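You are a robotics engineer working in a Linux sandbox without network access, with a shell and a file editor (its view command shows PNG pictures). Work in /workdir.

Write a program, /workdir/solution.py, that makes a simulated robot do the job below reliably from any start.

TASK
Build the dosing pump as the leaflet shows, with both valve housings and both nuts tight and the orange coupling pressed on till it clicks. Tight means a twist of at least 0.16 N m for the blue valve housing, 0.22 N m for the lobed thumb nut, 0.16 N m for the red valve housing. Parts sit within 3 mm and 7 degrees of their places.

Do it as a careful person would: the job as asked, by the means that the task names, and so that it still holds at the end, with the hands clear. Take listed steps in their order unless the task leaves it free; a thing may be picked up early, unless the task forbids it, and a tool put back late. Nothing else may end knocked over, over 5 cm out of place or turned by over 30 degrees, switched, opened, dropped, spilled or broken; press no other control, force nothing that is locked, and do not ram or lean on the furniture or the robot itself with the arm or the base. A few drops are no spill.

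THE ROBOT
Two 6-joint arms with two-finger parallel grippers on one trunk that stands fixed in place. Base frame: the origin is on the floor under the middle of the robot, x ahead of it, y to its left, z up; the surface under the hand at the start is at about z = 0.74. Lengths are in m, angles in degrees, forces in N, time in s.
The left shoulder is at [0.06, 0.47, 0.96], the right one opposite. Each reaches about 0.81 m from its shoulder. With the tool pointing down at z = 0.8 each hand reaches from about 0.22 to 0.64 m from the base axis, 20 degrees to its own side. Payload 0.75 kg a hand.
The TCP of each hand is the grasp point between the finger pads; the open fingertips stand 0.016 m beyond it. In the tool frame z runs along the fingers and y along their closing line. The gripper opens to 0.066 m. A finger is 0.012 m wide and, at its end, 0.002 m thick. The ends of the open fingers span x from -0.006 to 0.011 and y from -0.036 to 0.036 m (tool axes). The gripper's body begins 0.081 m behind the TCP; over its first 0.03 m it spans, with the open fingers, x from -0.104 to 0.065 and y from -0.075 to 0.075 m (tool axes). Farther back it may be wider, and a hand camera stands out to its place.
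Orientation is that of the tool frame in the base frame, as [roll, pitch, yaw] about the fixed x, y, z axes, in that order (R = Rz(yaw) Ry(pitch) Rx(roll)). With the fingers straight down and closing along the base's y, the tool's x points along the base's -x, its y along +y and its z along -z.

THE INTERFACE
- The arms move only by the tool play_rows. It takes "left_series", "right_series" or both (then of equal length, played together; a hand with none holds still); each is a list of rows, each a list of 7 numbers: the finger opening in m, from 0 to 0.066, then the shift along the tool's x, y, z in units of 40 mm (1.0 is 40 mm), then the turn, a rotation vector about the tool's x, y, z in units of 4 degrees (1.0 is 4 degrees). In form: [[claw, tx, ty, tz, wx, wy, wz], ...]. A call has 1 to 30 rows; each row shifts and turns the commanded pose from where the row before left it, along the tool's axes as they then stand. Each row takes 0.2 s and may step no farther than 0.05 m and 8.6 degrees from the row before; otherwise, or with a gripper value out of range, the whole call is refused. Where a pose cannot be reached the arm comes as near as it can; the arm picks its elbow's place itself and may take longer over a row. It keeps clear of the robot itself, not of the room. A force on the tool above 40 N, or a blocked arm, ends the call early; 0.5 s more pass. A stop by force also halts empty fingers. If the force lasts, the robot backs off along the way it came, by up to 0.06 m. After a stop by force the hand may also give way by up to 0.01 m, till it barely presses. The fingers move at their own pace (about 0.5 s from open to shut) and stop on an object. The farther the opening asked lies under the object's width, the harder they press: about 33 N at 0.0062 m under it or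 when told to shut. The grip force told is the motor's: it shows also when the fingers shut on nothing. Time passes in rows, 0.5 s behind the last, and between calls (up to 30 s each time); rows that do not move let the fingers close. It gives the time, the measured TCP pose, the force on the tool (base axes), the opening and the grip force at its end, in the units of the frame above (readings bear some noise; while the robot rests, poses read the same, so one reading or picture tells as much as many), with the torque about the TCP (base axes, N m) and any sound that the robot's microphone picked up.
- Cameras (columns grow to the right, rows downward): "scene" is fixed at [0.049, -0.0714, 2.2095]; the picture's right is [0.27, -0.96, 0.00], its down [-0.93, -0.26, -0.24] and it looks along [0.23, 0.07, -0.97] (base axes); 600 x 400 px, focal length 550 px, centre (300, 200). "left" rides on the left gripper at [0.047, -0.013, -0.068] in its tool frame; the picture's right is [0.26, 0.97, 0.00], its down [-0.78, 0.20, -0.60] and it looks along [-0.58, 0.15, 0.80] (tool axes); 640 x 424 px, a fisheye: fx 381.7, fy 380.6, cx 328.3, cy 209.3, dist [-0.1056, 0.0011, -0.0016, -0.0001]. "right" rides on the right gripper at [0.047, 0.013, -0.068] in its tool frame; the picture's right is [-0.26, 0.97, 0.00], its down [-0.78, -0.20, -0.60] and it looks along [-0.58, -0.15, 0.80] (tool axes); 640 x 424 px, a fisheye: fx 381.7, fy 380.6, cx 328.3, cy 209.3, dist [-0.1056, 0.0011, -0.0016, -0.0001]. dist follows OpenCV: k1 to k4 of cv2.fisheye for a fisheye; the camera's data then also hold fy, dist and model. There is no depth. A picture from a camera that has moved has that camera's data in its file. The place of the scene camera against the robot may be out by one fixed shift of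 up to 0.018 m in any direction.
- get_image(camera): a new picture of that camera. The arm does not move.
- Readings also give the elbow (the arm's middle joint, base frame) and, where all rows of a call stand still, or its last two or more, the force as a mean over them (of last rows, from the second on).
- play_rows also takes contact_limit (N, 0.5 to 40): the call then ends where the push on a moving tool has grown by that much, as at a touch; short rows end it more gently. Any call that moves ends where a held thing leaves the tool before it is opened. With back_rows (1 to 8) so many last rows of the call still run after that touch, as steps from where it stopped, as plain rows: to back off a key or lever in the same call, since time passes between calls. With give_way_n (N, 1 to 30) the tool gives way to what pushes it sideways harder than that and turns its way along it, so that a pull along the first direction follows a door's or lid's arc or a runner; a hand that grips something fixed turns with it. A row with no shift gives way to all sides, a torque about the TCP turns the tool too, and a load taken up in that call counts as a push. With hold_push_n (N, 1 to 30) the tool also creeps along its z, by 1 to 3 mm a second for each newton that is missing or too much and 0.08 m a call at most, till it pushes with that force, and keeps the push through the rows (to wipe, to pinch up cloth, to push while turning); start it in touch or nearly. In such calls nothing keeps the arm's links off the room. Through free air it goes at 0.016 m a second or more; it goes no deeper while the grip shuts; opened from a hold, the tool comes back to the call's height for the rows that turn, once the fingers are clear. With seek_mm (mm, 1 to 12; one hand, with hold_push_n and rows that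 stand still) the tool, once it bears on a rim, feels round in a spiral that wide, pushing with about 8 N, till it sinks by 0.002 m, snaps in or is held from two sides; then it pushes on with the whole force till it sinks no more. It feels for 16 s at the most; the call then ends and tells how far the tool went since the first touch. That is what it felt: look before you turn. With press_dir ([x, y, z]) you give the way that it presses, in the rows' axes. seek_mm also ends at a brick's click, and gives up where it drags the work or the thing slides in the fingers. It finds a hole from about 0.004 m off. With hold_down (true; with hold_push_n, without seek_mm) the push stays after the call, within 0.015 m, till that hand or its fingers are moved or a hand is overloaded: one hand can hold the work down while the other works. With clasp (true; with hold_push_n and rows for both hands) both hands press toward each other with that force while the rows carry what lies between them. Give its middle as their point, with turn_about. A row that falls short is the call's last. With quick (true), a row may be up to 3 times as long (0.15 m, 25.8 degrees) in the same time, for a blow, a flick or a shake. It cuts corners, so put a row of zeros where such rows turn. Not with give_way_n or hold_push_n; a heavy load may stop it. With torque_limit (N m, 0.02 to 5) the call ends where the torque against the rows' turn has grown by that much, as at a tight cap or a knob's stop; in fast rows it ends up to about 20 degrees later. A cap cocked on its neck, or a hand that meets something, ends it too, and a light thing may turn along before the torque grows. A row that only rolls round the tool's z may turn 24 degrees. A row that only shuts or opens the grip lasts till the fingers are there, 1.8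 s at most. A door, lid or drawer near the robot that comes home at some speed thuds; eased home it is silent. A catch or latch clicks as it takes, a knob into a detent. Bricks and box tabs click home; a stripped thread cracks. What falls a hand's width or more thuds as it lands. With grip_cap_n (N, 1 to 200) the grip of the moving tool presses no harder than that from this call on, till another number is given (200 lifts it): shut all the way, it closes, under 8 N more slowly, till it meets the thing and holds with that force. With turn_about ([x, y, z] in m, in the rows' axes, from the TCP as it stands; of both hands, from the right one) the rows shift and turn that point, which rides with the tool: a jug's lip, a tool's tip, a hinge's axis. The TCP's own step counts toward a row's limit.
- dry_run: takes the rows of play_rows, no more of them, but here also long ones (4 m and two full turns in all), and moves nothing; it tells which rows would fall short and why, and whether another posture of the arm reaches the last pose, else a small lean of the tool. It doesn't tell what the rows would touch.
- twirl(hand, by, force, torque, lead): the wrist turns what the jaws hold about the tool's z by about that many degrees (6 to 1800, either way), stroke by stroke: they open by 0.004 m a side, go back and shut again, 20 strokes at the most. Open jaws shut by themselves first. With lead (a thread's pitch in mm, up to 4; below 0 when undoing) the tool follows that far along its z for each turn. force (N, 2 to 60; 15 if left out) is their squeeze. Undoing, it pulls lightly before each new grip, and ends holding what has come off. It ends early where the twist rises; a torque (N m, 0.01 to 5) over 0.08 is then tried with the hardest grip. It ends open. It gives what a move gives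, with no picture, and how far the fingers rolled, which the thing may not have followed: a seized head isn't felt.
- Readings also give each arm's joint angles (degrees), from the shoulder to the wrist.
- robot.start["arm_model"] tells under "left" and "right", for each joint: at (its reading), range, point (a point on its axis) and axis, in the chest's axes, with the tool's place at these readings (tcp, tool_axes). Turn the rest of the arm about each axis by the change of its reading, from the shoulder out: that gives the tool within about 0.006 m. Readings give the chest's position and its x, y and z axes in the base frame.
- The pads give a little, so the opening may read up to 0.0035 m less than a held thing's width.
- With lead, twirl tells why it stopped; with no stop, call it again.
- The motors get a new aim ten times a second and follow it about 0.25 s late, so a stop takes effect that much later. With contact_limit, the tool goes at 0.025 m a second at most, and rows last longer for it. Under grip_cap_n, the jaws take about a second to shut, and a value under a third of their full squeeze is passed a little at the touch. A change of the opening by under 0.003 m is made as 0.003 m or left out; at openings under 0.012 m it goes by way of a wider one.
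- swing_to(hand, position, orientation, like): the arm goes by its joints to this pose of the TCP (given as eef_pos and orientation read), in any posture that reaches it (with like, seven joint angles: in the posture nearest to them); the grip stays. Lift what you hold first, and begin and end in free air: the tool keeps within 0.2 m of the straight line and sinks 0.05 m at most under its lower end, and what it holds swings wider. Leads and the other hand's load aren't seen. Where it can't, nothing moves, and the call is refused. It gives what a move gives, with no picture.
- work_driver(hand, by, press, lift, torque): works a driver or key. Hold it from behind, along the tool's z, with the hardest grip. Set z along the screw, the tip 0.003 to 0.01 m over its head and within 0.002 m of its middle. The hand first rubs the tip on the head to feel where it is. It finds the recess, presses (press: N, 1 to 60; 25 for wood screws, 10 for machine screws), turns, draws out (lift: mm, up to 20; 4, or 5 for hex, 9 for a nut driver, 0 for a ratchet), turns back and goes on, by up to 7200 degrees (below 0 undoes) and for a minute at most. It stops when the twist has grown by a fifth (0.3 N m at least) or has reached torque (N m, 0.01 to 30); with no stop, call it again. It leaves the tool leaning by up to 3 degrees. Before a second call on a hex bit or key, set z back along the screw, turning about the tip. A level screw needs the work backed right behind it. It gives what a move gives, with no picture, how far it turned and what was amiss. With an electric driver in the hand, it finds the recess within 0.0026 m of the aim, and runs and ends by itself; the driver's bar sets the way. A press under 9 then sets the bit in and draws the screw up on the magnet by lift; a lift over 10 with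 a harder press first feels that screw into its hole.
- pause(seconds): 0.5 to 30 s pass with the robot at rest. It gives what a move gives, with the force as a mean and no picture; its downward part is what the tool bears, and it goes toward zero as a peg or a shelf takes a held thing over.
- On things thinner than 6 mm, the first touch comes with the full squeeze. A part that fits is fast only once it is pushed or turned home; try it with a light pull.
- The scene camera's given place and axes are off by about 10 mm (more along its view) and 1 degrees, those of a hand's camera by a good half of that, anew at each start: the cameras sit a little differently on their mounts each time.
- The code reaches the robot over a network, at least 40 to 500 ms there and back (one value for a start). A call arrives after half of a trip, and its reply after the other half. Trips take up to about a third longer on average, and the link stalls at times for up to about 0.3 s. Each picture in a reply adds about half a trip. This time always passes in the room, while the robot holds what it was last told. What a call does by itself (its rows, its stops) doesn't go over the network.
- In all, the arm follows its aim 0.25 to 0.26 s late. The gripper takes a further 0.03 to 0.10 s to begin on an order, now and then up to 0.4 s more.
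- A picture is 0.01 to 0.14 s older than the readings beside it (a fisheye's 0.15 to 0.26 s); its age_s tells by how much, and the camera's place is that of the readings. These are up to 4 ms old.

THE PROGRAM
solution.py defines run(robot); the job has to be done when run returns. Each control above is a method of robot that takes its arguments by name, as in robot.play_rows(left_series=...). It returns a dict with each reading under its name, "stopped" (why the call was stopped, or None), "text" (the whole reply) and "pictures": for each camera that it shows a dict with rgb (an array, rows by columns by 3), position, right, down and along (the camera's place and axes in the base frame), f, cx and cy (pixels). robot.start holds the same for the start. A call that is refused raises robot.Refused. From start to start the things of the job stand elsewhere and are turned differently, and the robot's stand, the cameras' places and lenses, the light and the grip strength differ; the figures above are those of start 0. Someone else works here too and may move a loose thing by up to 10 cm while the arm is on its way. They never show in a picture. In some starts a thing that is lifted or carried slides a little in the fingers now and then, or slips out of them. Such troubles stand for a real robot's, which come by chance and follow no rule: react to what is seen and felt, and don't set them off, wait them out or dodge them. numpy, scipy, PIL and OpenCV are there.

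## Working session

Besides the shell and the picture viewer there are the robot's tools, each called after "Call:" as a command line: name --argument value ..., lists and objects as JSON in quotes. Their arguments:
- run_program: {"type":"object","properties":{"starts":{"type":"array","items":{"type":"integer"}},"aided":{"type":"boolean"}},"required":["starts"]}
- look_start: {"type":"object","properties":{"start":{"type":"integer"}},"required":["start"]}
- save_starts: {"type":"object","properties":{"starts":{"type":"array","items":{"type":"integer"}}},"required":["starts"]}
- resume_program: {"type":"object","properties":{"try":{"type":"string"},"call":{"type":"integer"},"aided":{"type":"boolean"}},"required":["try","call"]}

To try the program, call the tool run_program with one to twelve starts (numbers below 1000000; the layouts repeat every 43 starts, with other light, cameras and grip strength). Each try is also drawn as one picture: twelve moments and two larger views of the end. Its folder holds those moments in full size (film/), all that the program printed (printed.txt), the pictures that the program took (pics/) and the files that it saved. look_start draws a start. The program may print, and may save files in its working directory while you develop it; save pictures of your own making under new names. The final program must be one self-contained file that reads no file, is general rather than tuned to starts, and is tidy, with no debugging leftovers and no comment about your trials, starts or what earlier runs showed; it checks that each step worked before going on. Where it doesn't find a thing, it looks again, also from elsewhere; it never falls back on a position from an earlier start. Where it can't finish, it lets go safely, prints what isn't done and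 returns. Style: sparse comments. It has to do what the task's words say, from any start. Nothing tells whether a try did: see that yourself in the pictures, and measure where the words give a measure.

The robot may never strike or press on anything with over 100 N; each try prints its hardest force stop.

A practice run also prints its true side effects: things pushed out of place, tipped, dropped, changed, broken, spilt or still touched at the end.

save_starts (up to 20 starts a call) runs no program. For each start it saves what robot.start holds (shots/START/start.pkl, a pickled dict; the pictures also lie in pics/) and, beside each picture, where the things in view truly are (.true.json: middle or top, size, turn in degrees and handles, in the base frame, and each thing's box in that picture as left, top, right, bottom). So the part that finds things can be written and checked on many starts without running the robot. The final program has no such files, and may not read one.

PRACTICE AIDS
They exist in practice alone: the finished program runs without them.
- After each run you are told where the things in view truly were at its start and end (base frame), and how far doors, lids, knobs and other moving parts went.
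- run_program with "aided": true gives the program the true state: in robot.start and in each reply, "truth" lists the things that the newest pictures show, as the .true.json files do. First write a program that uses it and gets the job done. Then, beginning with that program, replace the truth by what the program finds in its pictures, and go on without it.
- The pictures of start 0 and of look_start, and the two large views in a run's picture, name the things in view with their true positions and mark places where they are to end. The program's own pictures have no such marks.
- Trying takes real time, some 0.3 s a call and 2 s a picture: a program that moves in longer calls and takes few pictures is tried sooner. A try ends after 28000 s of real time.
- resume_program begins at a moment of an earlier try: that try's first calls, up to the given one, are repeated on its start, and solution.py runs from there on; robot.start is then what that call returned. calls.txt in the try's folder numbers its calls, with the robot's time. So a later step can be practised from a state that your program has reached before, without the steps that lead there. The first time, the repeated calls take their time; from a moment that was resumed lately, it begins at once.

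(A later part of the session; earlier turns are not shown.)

```bash
cd /workdir; cat src/e_find.py src/f_room.py
```

```text
# ---------------------------------------------------------------- finding things

# kind: how many there are, their colour
STOCK = {'cage': (2, 'teal'), 'coupling': (1, 'orange'), 'sleeve': (1, 'yellow'), 'spacer': (2, 'yellow'),
         'nut': (2, 'dark'), 'seal': (1, 'blue'), 'blue': (1, 'blue'), 'red': (1, 'red'), 'base': (1, 'pale'),
         'yoke': (1, 'pale'), 'gland': (1, 'pale'), 'piston': (1, 'pale'), 'barrel': (1, 'pale'),
         'seat': (2, 'pale'), 'ball': (2, 'pale')}
NAMES = {kind: kind + ' housing' * (kind in ('blue', 'red')) for kind in STOCK}
LANDMARKS = ('cage', 'coupling', 'sleeve', 'spacer', 'nut', 'seal', 'gland', 'seat')
FLAT = np.array([15, 15, 0.01, 1e-4, 1e-4, 0.3])


def standing(p, yaw=0.0):
    return frame((p[0], p[1], TABLE), rot_z(yaw))


def lying(kind, p, yaw):
    shape, axes = SHAPES[kind], rot_z(yaw) @ rot_y(np.pi / 2)
    return frame(np.array([p[0], p[1], TABLE + shape.radius]) - axes[:, 2] * shape.prisms[0].z1 / 2, axes)


class Patch:
    """How well a thing's silhouette agrees with the colours of one picture."""

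    def __init__(self, view, body):
        self.share = self.score = self.weight = self.clear = self.own = 0.0
        uv = view.project(apply(body.pose, body.shape.corners))
        if not view.within(view.project(body.middle), -30):
            return
        band = int(np.clip(4 / view.scale(body.middle), 3, 12))
        origin = np.int32(uv.min(0)) - band - 2
        size = np.int32(uv.max(0)) + band + 3 - origin
        shape = np.zeros(size[::-1], np.uint8)
        prisms = body.shape.prisms[:1] if body.kind in ('red', 'base') else body.shape.prisms
        for prism in prisms:
            view.paint(shape, apply(body.pose, prism.corners), origin, bent=len(prism.poly) == 4)
        if body.kind == 'seal':
            holes = [np.zeros_like(shape) for _ in range(2)]
            for hole, z in zip(holes, (1, body.shape.height - 1)):
                view.paint(hole, apply(body.pose, body.shape.marks[0] * [1, 1, 0] + z * UP), origin)
            shape &= 1 - (holes[0] & holes[1])
        around = cv2.dilate(shape, cv2.getStructuringElement(cv2.MORPH_ELLIPSE, (2 * band + 1,) * 2)) > shape
        open_, own, mat = (crop(m, origin, size) for m in
                           (~view.hidden, view.colour[STOCK[body.kind][1]], view.colour['mat']))
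        inside, around = (shape > 0) & open_, around & open_
        if inside.sum() < 15 or around.sum() < 15:
            return
        self.share, self.clear, self.own = inside.sum() / shape.sum(), mat[around].mean(), own[inside].mean()
        self.score = (self.own + 1 - mat[inside].mean()) / 2 - own[around].mean() - 0.3 * (1 - self.clear)
        self.weight = self.share ** 2 / view.scale(body.middle) if self.share > 0.4 else 0.0


def crop(mask, origin, size):
    out = np.zeros(size[::-1], bool)
    low, high = np.maximum(origin, 0), np.minimum(origin + size, mask.shape[::-1])
    if (high > low).all():
        out[low[1] - origin[1]:high[1] - origin[1], low[0] - origin[0]:high[0] - origin[0]] = \
            mask[low[1]:high[1], low[0]:high[0]]
    return out


def agreement(views, body):
    """The silhouette's score over the pictures, minding most those in which nothing is in the way."""
    patches = [Patch(view, body) for view in views]
    weight = np.array([p.weight * (0.15 + p.clear) for p in patches])
    return weight @ [p.score for p in patches] / (weight.sum() + 0.05)


def climb(views, body, steps):
    """Slides and turns the thing on the bench to where its silhouette agrees best."""
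    views = sorted(views, key=lambda view: -Patch(view, body).weight)[:5]
    moves = [np.eye(6)[0], np.eye(6)[1]]
    if body.kind in ('base', 'yoke', 'red'):
        moves.append(np.eye(6)[5] / body.shape.radius)
    best = agreement(views, body)
    for step in steps:
        for _ in range(8):
            before = best
            for move in moves:
                for sign in (1, -1):
                    middle = frame(body.middle)
                    trial = Body(body.kind, nudged(middle, sign * step * move) @ inv(middle) @ body.pose)
                    score = agreement(views, trial)
                    if score > best:
                        best, body.pose = score, trial.pose
                        break
            if best == before:
                break
    return best


def guesses(view, kind):
    """Places where a patch of the picture might be a thing of this kind, with their scores."""
    shape = SHAPES[kind]
    mask = cv2.morphologyEx(np.uint8(view.colour[STOCK[kind][1]] & ~view.hidden), cv2.MORPH_CLOSE, np.ones((3, 3)))
    out = []
    for contour in cv2.findContours(mask, cv2.RETR_LIST, cv2.CHAIN_APPROX_NONE)[0]:
        moments = cv2.moments(contour)
        if moments['m00'] < 25 or cv2.contourArea(contour, True) > 0:
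            continue
        z = TABLE + {'base': 20, 'red': 21, 'piston': 40}.get(kind, shape.height / 2)
        p = view.ground(np.array([moments['m10'], moments['m01']]) / moments['m00'], z)
        area = moments['m00'] * view.scale(p) ** 2 / shape.area
        if not (120 < p[0] < 850 and abs(p[1]) < 750 and 0.3 < area < 3):
            continue
        rim = view.ground(contour[:, 0], z)[:, :2]
        if kind in ('base', 'yoke'):
            centre, sides, angle = cv2.minAreaRect(np.float32(rim))
            yaw = wrap(2 * (angle * DEG + (sides[0] > sides[1]) * np.pi / 2)) / 2
            poses = [standing(centre, yaw)]
        elif kind == 'red':
            poses = [standing(p)] + [lying(kind, p, yaw * DEG) for yaw in range(0, 180, 15)]
        elif kind == 'piston':
            foot = view.ground(contour[:, 0], TABLE)
            near = foot[length(foot - view.eye).argmin()]
            poses = [standing(near + shape.radius * unit((near - view.eye) * [1, 1, 0]))]
        else:
            poses = [standing(p)]
        body = max((Body(kind, pose) for pose in poses), key=lambda b: Patch(view, b).score)
        patch = Patch(view, body)
        if patch.score > 0.15 and patch.clear > 0.3:
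            out.append((patch, body))
    return out


def apart(a, b):
    """Whether two things on the bench leave each other room."""
    for one, other in ((a, b), (b, a)):
        prism = one.shape.prisms[0]
        p = apply(inv(one.pose), other.middle)
        if lean(one.pose) < 0.5 and (prism.normal @ p[:2] - prism.offset).max() < 8:
            return False
    return length((a.middle - b.middle)[:2]) > 20


def search(views, kinds, known=()):
    """The things of these kinds that the pictures show, best first."""
    found = []
    for kind in kinds:
        tried = []
        for patch, body in sorted((g for view in views for g in guesses(view, kind)), key=lambda g: -g[0].score):
            if len(tried) > 12 or any(length(body.middle - p) < 6 for p in tried):
                continue
            tried.append(body.middle)
            if all(apart(body, other) for other in known) and agreement(views, body) > 0.1:
                climb(views, body, (8, 3, 1) if kind in ('base', 'yoke', 'piston') else (2, 1))
                tried.append(body.middle)
                found.append((agreement(views, body), body))
    chosen = []
    for score, body in sorted(found, key=lambda f: -f[0]):
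        body.score = score
        others = list(known) + chosen
        if (score > 0.3 and sum(b.kind == body.kind for b in others) < STOCK[body.kind][0]
                and all(apart(body, other) for other in others)):
            chosen.append(body)
    return chosen


# ---------------------------------------------------------------- calibration

def landmarks(views):
    """Things seen in several pictures, each with its edges there; needs no calibration."""
    groups = []
    seen = [(patch.score, view, body) for view in views for kind in LANDMARKS for patch, body in guesses(view, kind)
            if patch.score > 0.55 and patch.share > 0.9]
    taken = []
    for _, view, body in sorted(seen, key=lambda s: -s[0]):
        if any(view is v and not apart(body, b) for v, b in taken):
            continue
        taken.append((view, body))
        sight = fit([view], body, FLAT)[0]
        for first, sights in groups:
            if first.kind == body.kind and length(first.middle - body.middle) < 35:
                sights.append(sight)
                break
        else:
            groups.append((body, [sight]))
    return [group for group in groups if len(group[1]) > 1]


def adjust(arms, groups, widths):
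    """Finds the arms' errors and the things' places that agree best with the edges seen."""
    views = list({id(s.view): s.view for _, sights in groups for s in sights}.values())
    for width in widths:
        size = 18 * len(arms) + 6 * len(groups) + 6 * len(views)
        prior = np.r_[np.tile(ARM_DOUBT, len(arms)), np.tile(FLAT * [9, 9, 1, 1, 1, 1], len(groups)),
                      np.tile(spread(0.25, 0.06), len(views))] ** -2
        H, b = np.diag(prior), np.zeros(size)
        b[:18 * len(arms)] = -np.concatenate([arm.error for arm in arms]) * prior[:18 * len(arms)]
        slopes = [view.arm.camera_slopes(view) for view in views]
        for k, (body, sights) in enumerate(groups):
            for sight in sights:
                sight.reweigh(body.pose, width)
                dH, db = sight.equations(body.pose)
                v, a = views.index(sight.view), arms.index(sight.view.arm)
                lever = -np.eye(6)
                lever[:3, 3:] = cross(np.eye(3), sight.view.eye - body.pose[:3, 3]).T
                J = np.hstack([lever @ slopes[v], np.eye(6), lever])
                at = np.r_[18 * a + np.arange(18), 18 * len(arms) + 6 * k + np.arange(6),
                           size - 6 * len(views) + 6 * v + np.arange(6)]
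                trust = 2 / np.sqrt(len(sight.P) / 8 + 1)
                H[np.ix_(at, at)] += trust * J.T @ dH @ J
                b[at] += trust * J.T @ db
        x = np.linalg.solve(H, b)
        for a, arm in enumerate(arms):
            arm.error = arm.error + x[18 * a:18 * a + 18]
        for k, (body, _) in enumerate(groups):
            body.pose = nudged(body.pose, x[18 * len(arms) + 6 * k:][:6])
        for view in views:
            view.locate()


def calibrate(arms, views):
    """Works out the arms' errors from the pictures; tells the things that they show."""
    if not arms[0].calibrated:
        adjust(arms, landmarks(views), (40, 20, 10, 6, 4, 2, 1.5))
    for arm in arms:
        arm.calibrated = True
    for reaches in ((6, 4), (3, 2)):
        for view in views:
            view.settle()
        found = search(views, list(STOCK))
        for reach in reaches:
            groups = [(b, [Sight.of(v, b, reach, found) for v in views if v.within(v.project(b.middle), -60)])
                      for b in found if b.kind not in ('red', 'ball', 'nut')]
            adjust(arms, [(b, [s for s in sights if len(s.P) > 8]) for b, sights in groups], (reach, reach / 2))
    return found


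# ---------------------------------------------------------------- room for the hand

CELL, CORNER, CELLS = 2.0, np.array([60.0, -780.0]), (430, 780)
PLATFORM = np.array([176.0, 0, 832.0])
MARGINS = (1, 3, 5, 8, 12, 18)


def block(xs, ys, zs, step=6.0):
    grid = np.meshgrid(*[np.linspace(a, b, int((b - a) / step) + 2) for a, b in (xs, ys, zs)])
    P = np.stack(grid, -1).reshape(-1, 3)
    return P[((P == P.min(0)) | (P == P.max(0))).any(1)]


HAND_POINTS = np.vstack([block((-37, 30), (-75, 75), (-111, -81)), block((-104, -37), (-20, 20), (-111, -86)),
                         block((30, 65), (-25, 25), (-105, -70)), block((-42, 42), (-45, 45), (-220, -111), 9)])
FINGER_POINTS = np.vstack([(piece[:4] + (piece[4:8] - piece[:4]) * t).T @ [(1 - a) * (1 - b), (1 - a) * b, a * (1 - b), a * b]
                           for piece in (FINGER[0], FINGER[1][[0, 1, 2, 3, 8, 9, 10, 11]], FINGER[1][8:])
                           for t in np.linspace(0, 1, 13)
                           for a in np.linspace(0, 1, 7) for b in np.linspace(0, 1, 3)])


def hand_points(opening):
    return np.vstack([HAND_POINTS, on_finger(FINGER_POINTS, 1, opening), on_finger(FINGER_POINTS, -1, opening)])


def cell(P):
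    i = ((P[..., :2] - CORNER) / CELL + 0.5).astype(int)
    return np.clip(i[..., 0], 0, CELLS[0] - 1), np.clip(i[..., 1], 0, CELLS[1] - 1)


def disc(radius):
    return cv2.getStructuringElement(cv2.MORPH_ELLIPSE, (2 * int(round(radius / CELL)) + 1,) * 2)


def stamp(heights, body):
    for prism in body.shape.prisms:
        P = apply(body.pose, prism.corners)
        mask = np.zeros(CELLS, np.uint8)
        cv2.fillConvexPoly(mask, cv2.convexHull(np.int32((P[:, :2] - CORNER)[:, ::-1] / CELL * 8)), 1, shift=3)
        heights[mask > 0] = np.maximum(heights[mask > 0], P[:, 2].max())


def bare_mat(views):
    P = np.dstack([*(np.mgrid[:CELLS[0], :CELLS[1]] * CELL + CORNER[:, None, None]), np.full(CELLS, TABLE)])
    seen, bare = np.zeros(CELLS), np.zeros(CELLS)
    for view in views:
        uv = view.project(P)
        clear = view.within(uv) & ~view.pick(view.hidden, uv)
        seen += clear
        bare += clear & view.pick(view.colour['mat'], uv)
    return (bare > 0) & (bare >= 0.2 * seen)


def clutter(mat, bodies):
    """Heights for what covers the mat besides the parts: low for small things, a steep wall for large ones."""
    parts = np.zeros(CELLS, np.float32)
    for body in bodies:
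        stamp(parts, body)
    on_bench = np.maximum.accumulate(cv2.morphologyEx(np.uint8(mat), cv2.MORPH_OPEN, disc(8)), 0) > 0
    covered = np.uint8(on_bench & ~mat & (cv2.dilate(parts, disc(8)) == 0))
    wall = cv2.distanceTransform(cv2.morphologyEx(covered, cv2.MORPH_OPEN, disc(30)), cv2.DIST_L2, 5) * CELL
    ground = np.float32(TABLE + np.minimum(4 * wall, 260) + 6 * cv2.morphologyEx(covered, cv2.MORPH_OPEN, disc(4)))
    ground[:cell(PLATFORM)[0]] = PLATFORM[2]
    return ground


class Room:
    """A height map of all that stands on the bench, widened by each of the margins."""

    def __init__(self, ground, bodies):
        heights = ground.copy()
        for body in bodies:
            stamp(heights, body)
        self.maps = [cv2.dilate(heights, disc(margin)) for margin in MARGINS]

    def clearance(self, T, points):
        """The widest margin that the hand keeps; close to the fingertips less is asked for underneath."""
        P = apply(T, points)
        at, leeway = cell(P), 0.25 * (16 - points[:, 2])
        kept = 0
        for margin, heights in zip(MARGINS, self.maps):
            if (P[:, 2] - heights[at] < np.minimum(margin, leeway)).any():
                break
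            kept = margin
        return kept

    def passable(self, arm, path, points):
        for a, b in zip(path, path[1:]):
            for q in np.linspace(a, b, int(abs(b - a).max() / (1.5 * DEG)) + 2):
                P = apply(arm.true_at(q), points)
                if (P[:, 2] < self.maps[-2][cell(P)] + 14).any():
                    return False
        return True

    def rising(self, arm, T, points):
        """Joint readings straight above T, step by step, as long as they can be reached."""
        out = []
        for h in range(20, 260, 20):
            q = arm.solve(shifted(T, h * UP))
            if q is None:
                break
            out.append(q)
        return out

    def route(self, arm, goal, points):
        """Joint readings that lead up, across and down onto the goal."""
        end = arm.solve(goal)
        if end is None:
            raise Trouble('a place is out of reach')
        up, down = ([q] + self.rising(arm, T, points) for q, T in ((arm.joints, arm.pose), (end, goal)))
        home, choices = arm.home(), []
        for i in range(len(up)):
            for j in range(len(down)):
                if self.passable(arm, [up[i]] * 2, points) and self.passable(arm, [down[j]] * 2, points):
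                    choices.append((i, j))
        for pull in (0, 0.25, 0.5, 1):
            for i, j in sorted(choices, key=lambda c: sum(c) + 0.1 * abs(c[0] - c[1]))[::2]:
                drawn = [q + pull * (home - q) * [0, 1, 1, 0, 0, 0] for q in (up[i], down[j])] if pull else []
                path = up[1:i + 1][::-2][::-1] + drawn + down[j:0:-2] + [end]
                if self.passable(arm, [up[i], *drawn, down[j]], points):
                    if arm.allows(path):
                        return path
                    break
        raise Trouble('no free way for the hand')
```

```bash
cd /workdir; cat src/g_plan.py; sed -n 1,200p src/h_job.py
```

```text
# ---------------------------------------------------------------- planning

SCREWED = ('blue', 'red', 'nut')
TILTS = np.array([0, 8, 15, 22, 29, 36, 43]) * DEG
AZIMUTHS = np.arange(-180, 180, 12) * DEG
SEAL_WALL, TIP = 19.9, np.array([4.5, 0, 16])
# kind: width where it is gripped, height of the pads above its foot, squeeze in N
GRIPS = {'seat': (24.4, 13.5, 25), 'ball': (16, 9, 12), 'cage': (24.2, 15, 16), 'blue': (41.5, 33, 25),
         'red': (41.5, 33, 25), 'seal': (5.3, 0, 15), 'barrel': (43, 58, 18), 'piston': (11.7, 102, 30),
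         'gland': (23.6, 25, 25), 'yoke': (42.4, 0, 30), 'spacer': (20.2, 0, 22), 'nut': (33.6, 18, 25),
         'sleeve': (22, 12, 20), 'coupling': (22, 11, 33)}


def is_lying(body):
    return lean(body.pose) > 1


def pad(body):
    """The middle of the grip in the tool's axes; for what is screwed it lies on the wrist's axis."""
    if body.kind == 'seal':
        return np.array([7.0, 0, 14])
    return np.array([0.5 if body.kind in SCREWED and not is_lying(body) else 4.0, 0, 12])


def grasp_pose(body, azimuth, tilt, aside=0.0):
    axes, height = pointing(azimuth, tilt), GRIPS[body.kind][1]
    p = apply(body.pose, height * UP) + aside * axes[:, 1]
    tip = max((axes @ (pad(body) - corner))[2] for corner in ((10, 0, 16), (-1, 0, 16)))
    p[2] = max(p[2] - 3 * is_lying(body), TABLE + 2 + tip)
    return frame(p - axes @ pad(body), axes)


def grasps(body):
    """Ways to take the thing, in groups that hold it alike."""
    if body.kind == 'yoke' or is_lying(body):
        along = heading(body.pose[:, 2 if is_lying(body) else 1])
        tilts = np.r_[TILTS, -TILTS[1:], 50 * DEG, -50 * DEG] if is_lying(body) else np.r_[TILTS, -TILTS[1:4]]
        return [[(along + turn, tilt)] for turn in (0, np.pi) for tilt in tilts]
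    asides = (SEAL_WALL, -SEAL_WALL) if body.kind == 'seal' else (0,)
    return [[(a, tilt, aside) for a in AZIMUTHS] for tilt in TILTS for aside in asides]


def pose_cost(arm, T, room, points, rise):
    """How awkward it is to come down onto T from so far above."""
    low, high = arm.solve(T), arm.solve(shifted(T, rise * UP))
    if low is None or high is None:
        return np.inf
    kept = room.clearance(T, points)
    if kept < 3:
        return np.inf
    both = np.array([low, high]) / DEG
    tight = (np.maximum(45 - both[:, 2].min(), 0) / 12) ** 2 + (np.maximum(28 - both[:, 4].min(), 0) / 9) ** 2
    tight += (np.maximum(both[:, 4].max() - 108, 0) / 9) ** 2 + (np.maximum(abs(both[0, 5]) - 130, 0) / 25) ** 2
    return 22 / kept + tight + (abs(both[:, 3]).max() / 55) ** 2 + abs(both[0, 5]) / 250


class Move:
    """One arm takes a thing in a certain way and brings it to the site."""

    def __init__(self, cost, body, arm, way, site):
        self.cost, self.body, self.arm, self.way, self.site = cost, body, arm, way, site


class Site:
    """Where a thing goes: its pose, how far above that it is clear of all, and whether it is turned there."""

    def __init__(self, pose, lift, room, screwed=False):
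        self.pose, self.lift, self.room, self.screwed = pose, lift, room, screwed

    def best(self, arm, kind, grasp):
        """The cost and pose of the best way round to set down a thing that sits in the tool at grasp."""
        points = hand_points(GRIPS[kind][0] + 8)
        goals = [self.pose @ frame(R=rot_z(spin)) for spin in ((0, np.pi) if kind == 'yoke' else AZIMUTHS)]
        costs = np.array([pose_cost(arm, goal @ inv(grasp), self.room, points, self.lift + 22) for goal in goals])
        if self.screwed:
            ahead = np.array([np.roll(costs, k) for k in range(12)])
            costs = ahead[:5].max(0) + 0.25 * (np.maximum.accumulate(ahead) > 12).sum(0)
        return costs.min(), goals[costs.argmin()]


def moves(arms, body, room, site, limit=np.inf):
    """The ways to bring a thing to the site in one go, best first; those that have failed count as worse."""
    found, points = [], hand_points(min(GRIPS[body.kind][0] + 20, OPEN))
    for arm, group in product(arms, grasps(body)):
        costs = [pose_cost(arm, grasp_pose(body, *way), room, points, hover(body))
                 + 3 * sum(a is arm and abs(wrap(w[0] - way[0])) < 0.6 for a, w in body.tried) for way in group]
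        way = group[np.argmin(costs)]
        if min(costs) < limit:
            there, _ = site.best(arm, body.kind, inv(grasp_pose(body, *way)) @ body.pose)
            cost = min(costs) + 1.5 * there + (way[1] / (28 * DEG)) ** 2
            if cost < limit:
                found.append(Move(cost, body, arm, way, site))
    return sorted(found, key=lambda move: move.cost)


def hover(body):
    """How far above the grasp the fingertips are well clear of the thing."""
    return 45 if is_lying(body) else body.shape.height - max(GRIPS[body.kind][1], 6) + 26


def free_spots(room, body, toward):
    """Open places on the bench that suit both the arm near the thing and the way on toward a point."""
    space = cv2.distanceTransform(np.uint8(room.maps[0] < TABLE + 1), cv2.DIST_L2, 5) * CELL - body.shape.radius
    P = np.mgrid[230:640:8, -420:421:8].reshape(2, -1).T.astype(float)
    P = P[space[cell(P)] > 16]
    cost = 60 / np.minimum(space[cell(P)], 60) + length(P - toward[:2]) / 400
    for p in (body.middle, toward):
        cost += (np.maximum(length(P - [60, np.copysign(470, p[1])]) - 470, 0) / 70) ** 2
    spots = []
    for p in P[np.argsort(cost)]:
        if all(length(p - other) > 60 for other in spots):
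            spots.append(p)
            yield p


def relays(arms, body, room, site):
    """Moves to an open place from which the thing can be taken on, each with the cost of both legs."""
    for _, p in zip(range(4), free_spots(room, body, site.pose[:3, 3])):
        for yaw in np.arange(0, 180, 45 if body.kind == 'yoke' else 180) * DEG:
            for second in moves(arms, Body(body.kind, standing(p, yaw)), room, site)[:1]:
                for first in moves(arms, body, room, Site(standing(p, yaw), 0, room))[:1]:
                    first.cost = 5 + first.cost / 2 + second.cost
                    yield first


def turnable(arm, body, tilt, room, azimuths):
    points = hand_points(GRIPS[body.kind][0] + 9)
    return np.array([pose_cost(arm, grasp_pose(body, a, tilt), room, points, hover(body)) < 12 for a in azimuths])


def first_stroke(arm, body, room):
    """How far the hand can turn the thing on from the grip it has."""
    free = turnable(arm, body, arm.tilt, room, arm.azimuth - np.arange(5, 200, 5) * DEG)
    return max(np.cumprod(free).sum(), 6) * 5 * DEG


def best_stroke(arms, body, room):
    """The arm, tilt, first azimuth and angle that turn the thing farthest in one grip."""
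    found = []
    for arm in arms:
        around = heading(body.middle - arm.shoulder) + np.arange(120, -121, -5) * DEG
        for tilt in TILTS:
            runs, count = ndimage.label(turnable(arm, body, tilt, room, around))
            for run in (around[runs == k + 1] for k in range(count)):
                worth = min(len(run), 30 + len(run) / 4) / (1 + (tilt / (22 * DEG)) ** 2)
                found.append((worth, arm, tilt, run[0], run[0] - run[-1]))
    found = [f for f in found if f[4] > 15 * DEG]
    if not found:
        raise Trouble(f'no room to turn the {NAMES[body.kind]}')
    return max(found, key=lambda f: f[0])[1:]


def press_pose(body, azimuth, tilt):
    """The shut fingertips on the thing's top."""
    axes = pointing(azimuth, tilt)
    return frame(apply(body.pose, body.shape.height * UP) - axes @ TIP, axes)


def best_press(arms, body, room):
    points = hand_points(0)
    cost, arm, way = min(((pose_cost(arm, press_pose(body, *way), room, points, 20) + (way[1] / (8 * DEG)) ** 2, arm, way)
                          for arm in arms for way in product(AZIMUTHS, TILTS[:5])), key=lambda c: c[0])
    if cost == np.inf:
        raise Trouble(f'no way to press on the {NAMES[body.kind]}')
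    return arm, way


# ---------------------------------------------------------------- the job

def note(*a):
    pass


def snap(*a):
    pass


# In the leaflet's order. kind: its places along the base, and the height of its foot where it is let go,
# where the close fit begins, and where it clears all that is below.
PORTS, RODS = (PORT_Y, -PORT_Y), (ROD_Y, -ROD_Y)
STEPS = {'seat': (PORTS, 33, PORT_TOP, PORT_TOP), 'ball': (PORTS, 51, 49.5, 54), 'cage': (PORTS, 49.3, 53.5, 65),
         'blue': ((PORT_Y,), 35, PORT_TOP, 73), 'red': ((-PORT_Y,), 35, PORT_TOP, 73),
         'seal': ((0,), 41.5, 37.5, BOSS_TOP), 'barrel': ((0,), 36, BOSS_TOP, BOSS_TOP),
         'piston': ((0,), BOSS_TOP, 110, 110), 'gland': ((0,), 102.5, 173, 173), 'yoke': ((0,), 118, ROD_TOP, 173),
         'spacer': (RODS, 128, ROD_TOP, ROD_TOP), 'nut': (RODS, 146.3, ROD_TOP, ROD_TOP),
         'sleeve': ((0,), 136.5, 173, 173), 'coupling': ((0,), 166, 173, 173)}
# Where the things end that fall, are screwed or are pressed into place from there.
RESTS = {'ball': 48.1, 'seal': 28, 'blue': 29, 'red': 29, 'nut': 139.3, 'coupling': 161}
FASTENED = SCREWED + ('coupling',)
PITCH = {'blue': 2.0, 'red': 2.0, 'nut': 1.25}
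# Twists as the motors read them, with room for their friction.
NEAR_TIGHT, TIGHT = 0.22, {'blue': 0.44, 'red': 0.44, 'nut': 0.5}
# The first nut stops this short of its spacer, or it would tip the yoke.
FIRST_NUT = 1750 * DEG


def grips(arm, body):
    width = GRIPS[body.kind][0]
    return arm.opening > max(width - 8, 0.4 * width)


def turn_since(arm, azimuth):
    return (azimuth - arm.azimuth + 0.5) % (2 * np.pi) - 0.5


class Bench:
    """What stands where, and the looking that keeps this up to date."""

    def __init__(self, robot):
        self.arms = [Arm(robot, name) for name in ('left', 'right')]
        self.loose, self.fitted, self.base = [], [], None
        self.ground = np.full(CELLS, TABLE, np.float32)
        self.missed = []

    @property
    def bodies(self):
        return self.loose + self.fitted + [self.base] * (self.base is not None)

    def around(self, *without):
        return [b for b in self.bodies if b not in without]

    def room(self, *without):
        return Room(self.ground, self.around(*without))

    def spot(self, y, z):
        return self.base.pose @ frame((0, y, z))

    def go(self, arm, T):
        """Travels to the tool pose T through free air, with the other arm out of the way."""
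        for other in self.arms:
            if other is not arm and abs(other.joints - other.home()).max() > 5 * DEG:
                self.travel(other, other.true_at(other.home()))
        self.travel(arm, T)

    def travel(self, arm, T):
        points = hand_points(arm.opening)
        if arm.held:
            points = np.vstack([points, apply(arm.grasp, arm.held.shape.corners)])
        if not arm.drive(self.room(arm.held).route(arm, T, points), rest=1):
            raise Trouble('the arm was stopped on its way')

    def survey(self):
        """Calibrates both arms and finds the parts, looking again from elsewhere while some are missing."""
        views = []
        for arm in self.arms:
            arm.drive([arm.home()])
        for variant in range(3):
            for arm in self.arms:
                for T in arm.survey_poses(variant):
                    arm.drive([arm.solve(T)], rest=3)
                    views.append(arm.look())
                arm.drive([arm.home()])
            found = calibrate(self.arms, views)
            note('survey', len(found), [(b.kind, round(b.score, 2)) for b in found if b.score < 0.5])
            if len(found) == sum(count for count, _ in STOCK.values()):
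                break
        self.ground = clutter(bare_mat(views), found)
        self.loose = [b for b in found if b.kind != 'base']
        self.base = next((b for b in found if b.kind == 'base'), None)
        if self.base is None:
            raise Trouble('the base is not to be seen')
        for body in self.loose:
            self.refine(views, body)

    def refine(self, views, body):
        """Fits a thing on the bench to its edges; tells how well they agree."""
        views = sorted(views, key=lambda view: -Patch(view, body).weight)[:4]

        def support(pose):
            return np.mean([Sight.of(v, Body(body.kind, pose), 2.5, self.around(body)).support(pose) for v in views])

        def barb(pose):
            p = apply(pose, np.linspace(54, 66, 7)[:, None] * UP)
            return np.mean([1 - v.pick(v.colour['mat'], v.project(p)).mean() for v in views])

        if is_lying(body):
            other = lying(body.kind, apply(body.pose, 25 * UP), heading(-body.pose[:, 2]))
            body.pose = max((body.pose, other), key=barb)
        doubt = FLAT * [0.4, 0.4, 1, 1, 1, 1 if body.kind in ('nut', 'yoke', 'red') else 1e-3]
        spins = np.arange(0, 72, 12) * DEG if body.kind == 'nut' else [0]
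        probes = [Body(body.kind, body.pose @ frame(R=rot_z(spin))) for spin in spins]
        for probe in probes:
            fit(views, probe, doubt, self.around(body), (8, 4, 2.5))
        body.pose = max((probe.pose for probe in probes), key=support)
        return support(body.pose)

    def lose(self, body):
        self.loose.remove(body)
        self.missed.append(body)

    def lookouts(self, near):
        """Arms and poses to search from: first about a point, then all over the bench."""
        arms = sorted(self.arms, key=lambda arm: length(near - arm.shoulder))
        for turn in (0, 60, -60):
            for arm, tilt in product(arms, (0, 15, 30)):
                axes = pointing(heading(near - arm.shoulder) + turn * DEG, tilt * DEG)
                T = frame(np.r_[near[:2], 955] + (70 + 3 * tilt) * unit(axes[:, 0] * [1, 1, 0]), axes)
                if arm.solve(T) is not None:
                    yield arm, T
                    break
        for variant, arm in product(range(2), arms):
            for T in arm.survey_poses(variant):
                yield arm, T

    def look_for(self, kind, near, known):
        """Searches for a thing that is not where it was thought to be."""
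        views = []
        for arm, T in self.lookouts(near):
            if not arm.held:
                arm.asked = OPEN
            try:
                self.go(arm, T)
            except Trouble:
                continue
            views.append(arm.look())
            views[-1].cover(known)
            snap('for', views[-1], known)
            for body in search(views, [kind], known):
                fooled = sum(b.kind == kind and not apart(b, body) for b in self.missed) > 1
                note('  found', kind, len(views), body.middle.round(), 'score %.2f' % body.score, fooled)
                if not fooled and (len(views) > 1 or body.score > 0.6):
                    self.refine(views, body)
                    return body
        raise Trouble(f'no {NAMES[kind]} is to be seen')

    def move_base(self, pose):
        for body in self.fitted:
            body.pose = pose @ inv(self.base.pose) @ body.pose
        self.base.pose = pose

    def locate(self, view):
        """Follows the base, which may slide; tells whether it shows well enough for that."""
        last = standing(self.base.pose[:3, 3], heading(self.base.pose[:, 0]))
        firm = [b for b in self.fitted if b.kind not in ('seat', 'ball', 'cage', 'seal', 'nut', 'coupling')]
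        shape, others, best = joined(self.base, firm), self.around(self.base, *firm), (0, 0, last)
        for x, y, yaw in [(0, 0, 0), *product((0, -7, 7), (0, -7, 7), (0, -4, 4))]:
            probe = Body('base', nudged(last, np.array([x, y, 0, 0, 0, yaw * DEG])), shape)
            sight = fit([view], probe, np.array([4, 4, 0.8, 0.002, 0.002, 0.04]), others, (12, 6, 3, 2))[0]
            best = max(best, (sight.support(probe.pose), len(sight.P), probe.pose), key=lambda b: b[0])
            if best[0] > 0.5 or sight.expected < 40:
                break
        note('  base support %.2f n %d' % best[:2], gap(self.base.pose, best[2])[:3].round(1), 'z %.1f yaw %.1f' % (best[2][2, 3] - TABLE, heading(best[2][:, 0]) / DEG))
        if best[0] < 0.35 or best[1] < 60:
            return False
        self.move_base(best[2])
        return True

    def find_base(self, arm, view):
        """Makes sure of the base, from aside where it is hidden; tells whether this view was enough."""
        if self.locate(view):
            return True
        for aside in (80, -80):
            try:
                self.go(arm, shifted(view.tool, aside * view.tool[:3, 1] + 10 * UP))
            except Trouble:
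                continue
            seen = arm.look()
            snap('aside', seen, self.bodies)
            if self.locate(seen):
                return False
        if arm.held:
            raise Trouble('the base is not where it was')
        self.refind_base()
        return False

    def refind_base(self):
        pose = self.look_for('base', self.base.middle, self.loose).pose
```

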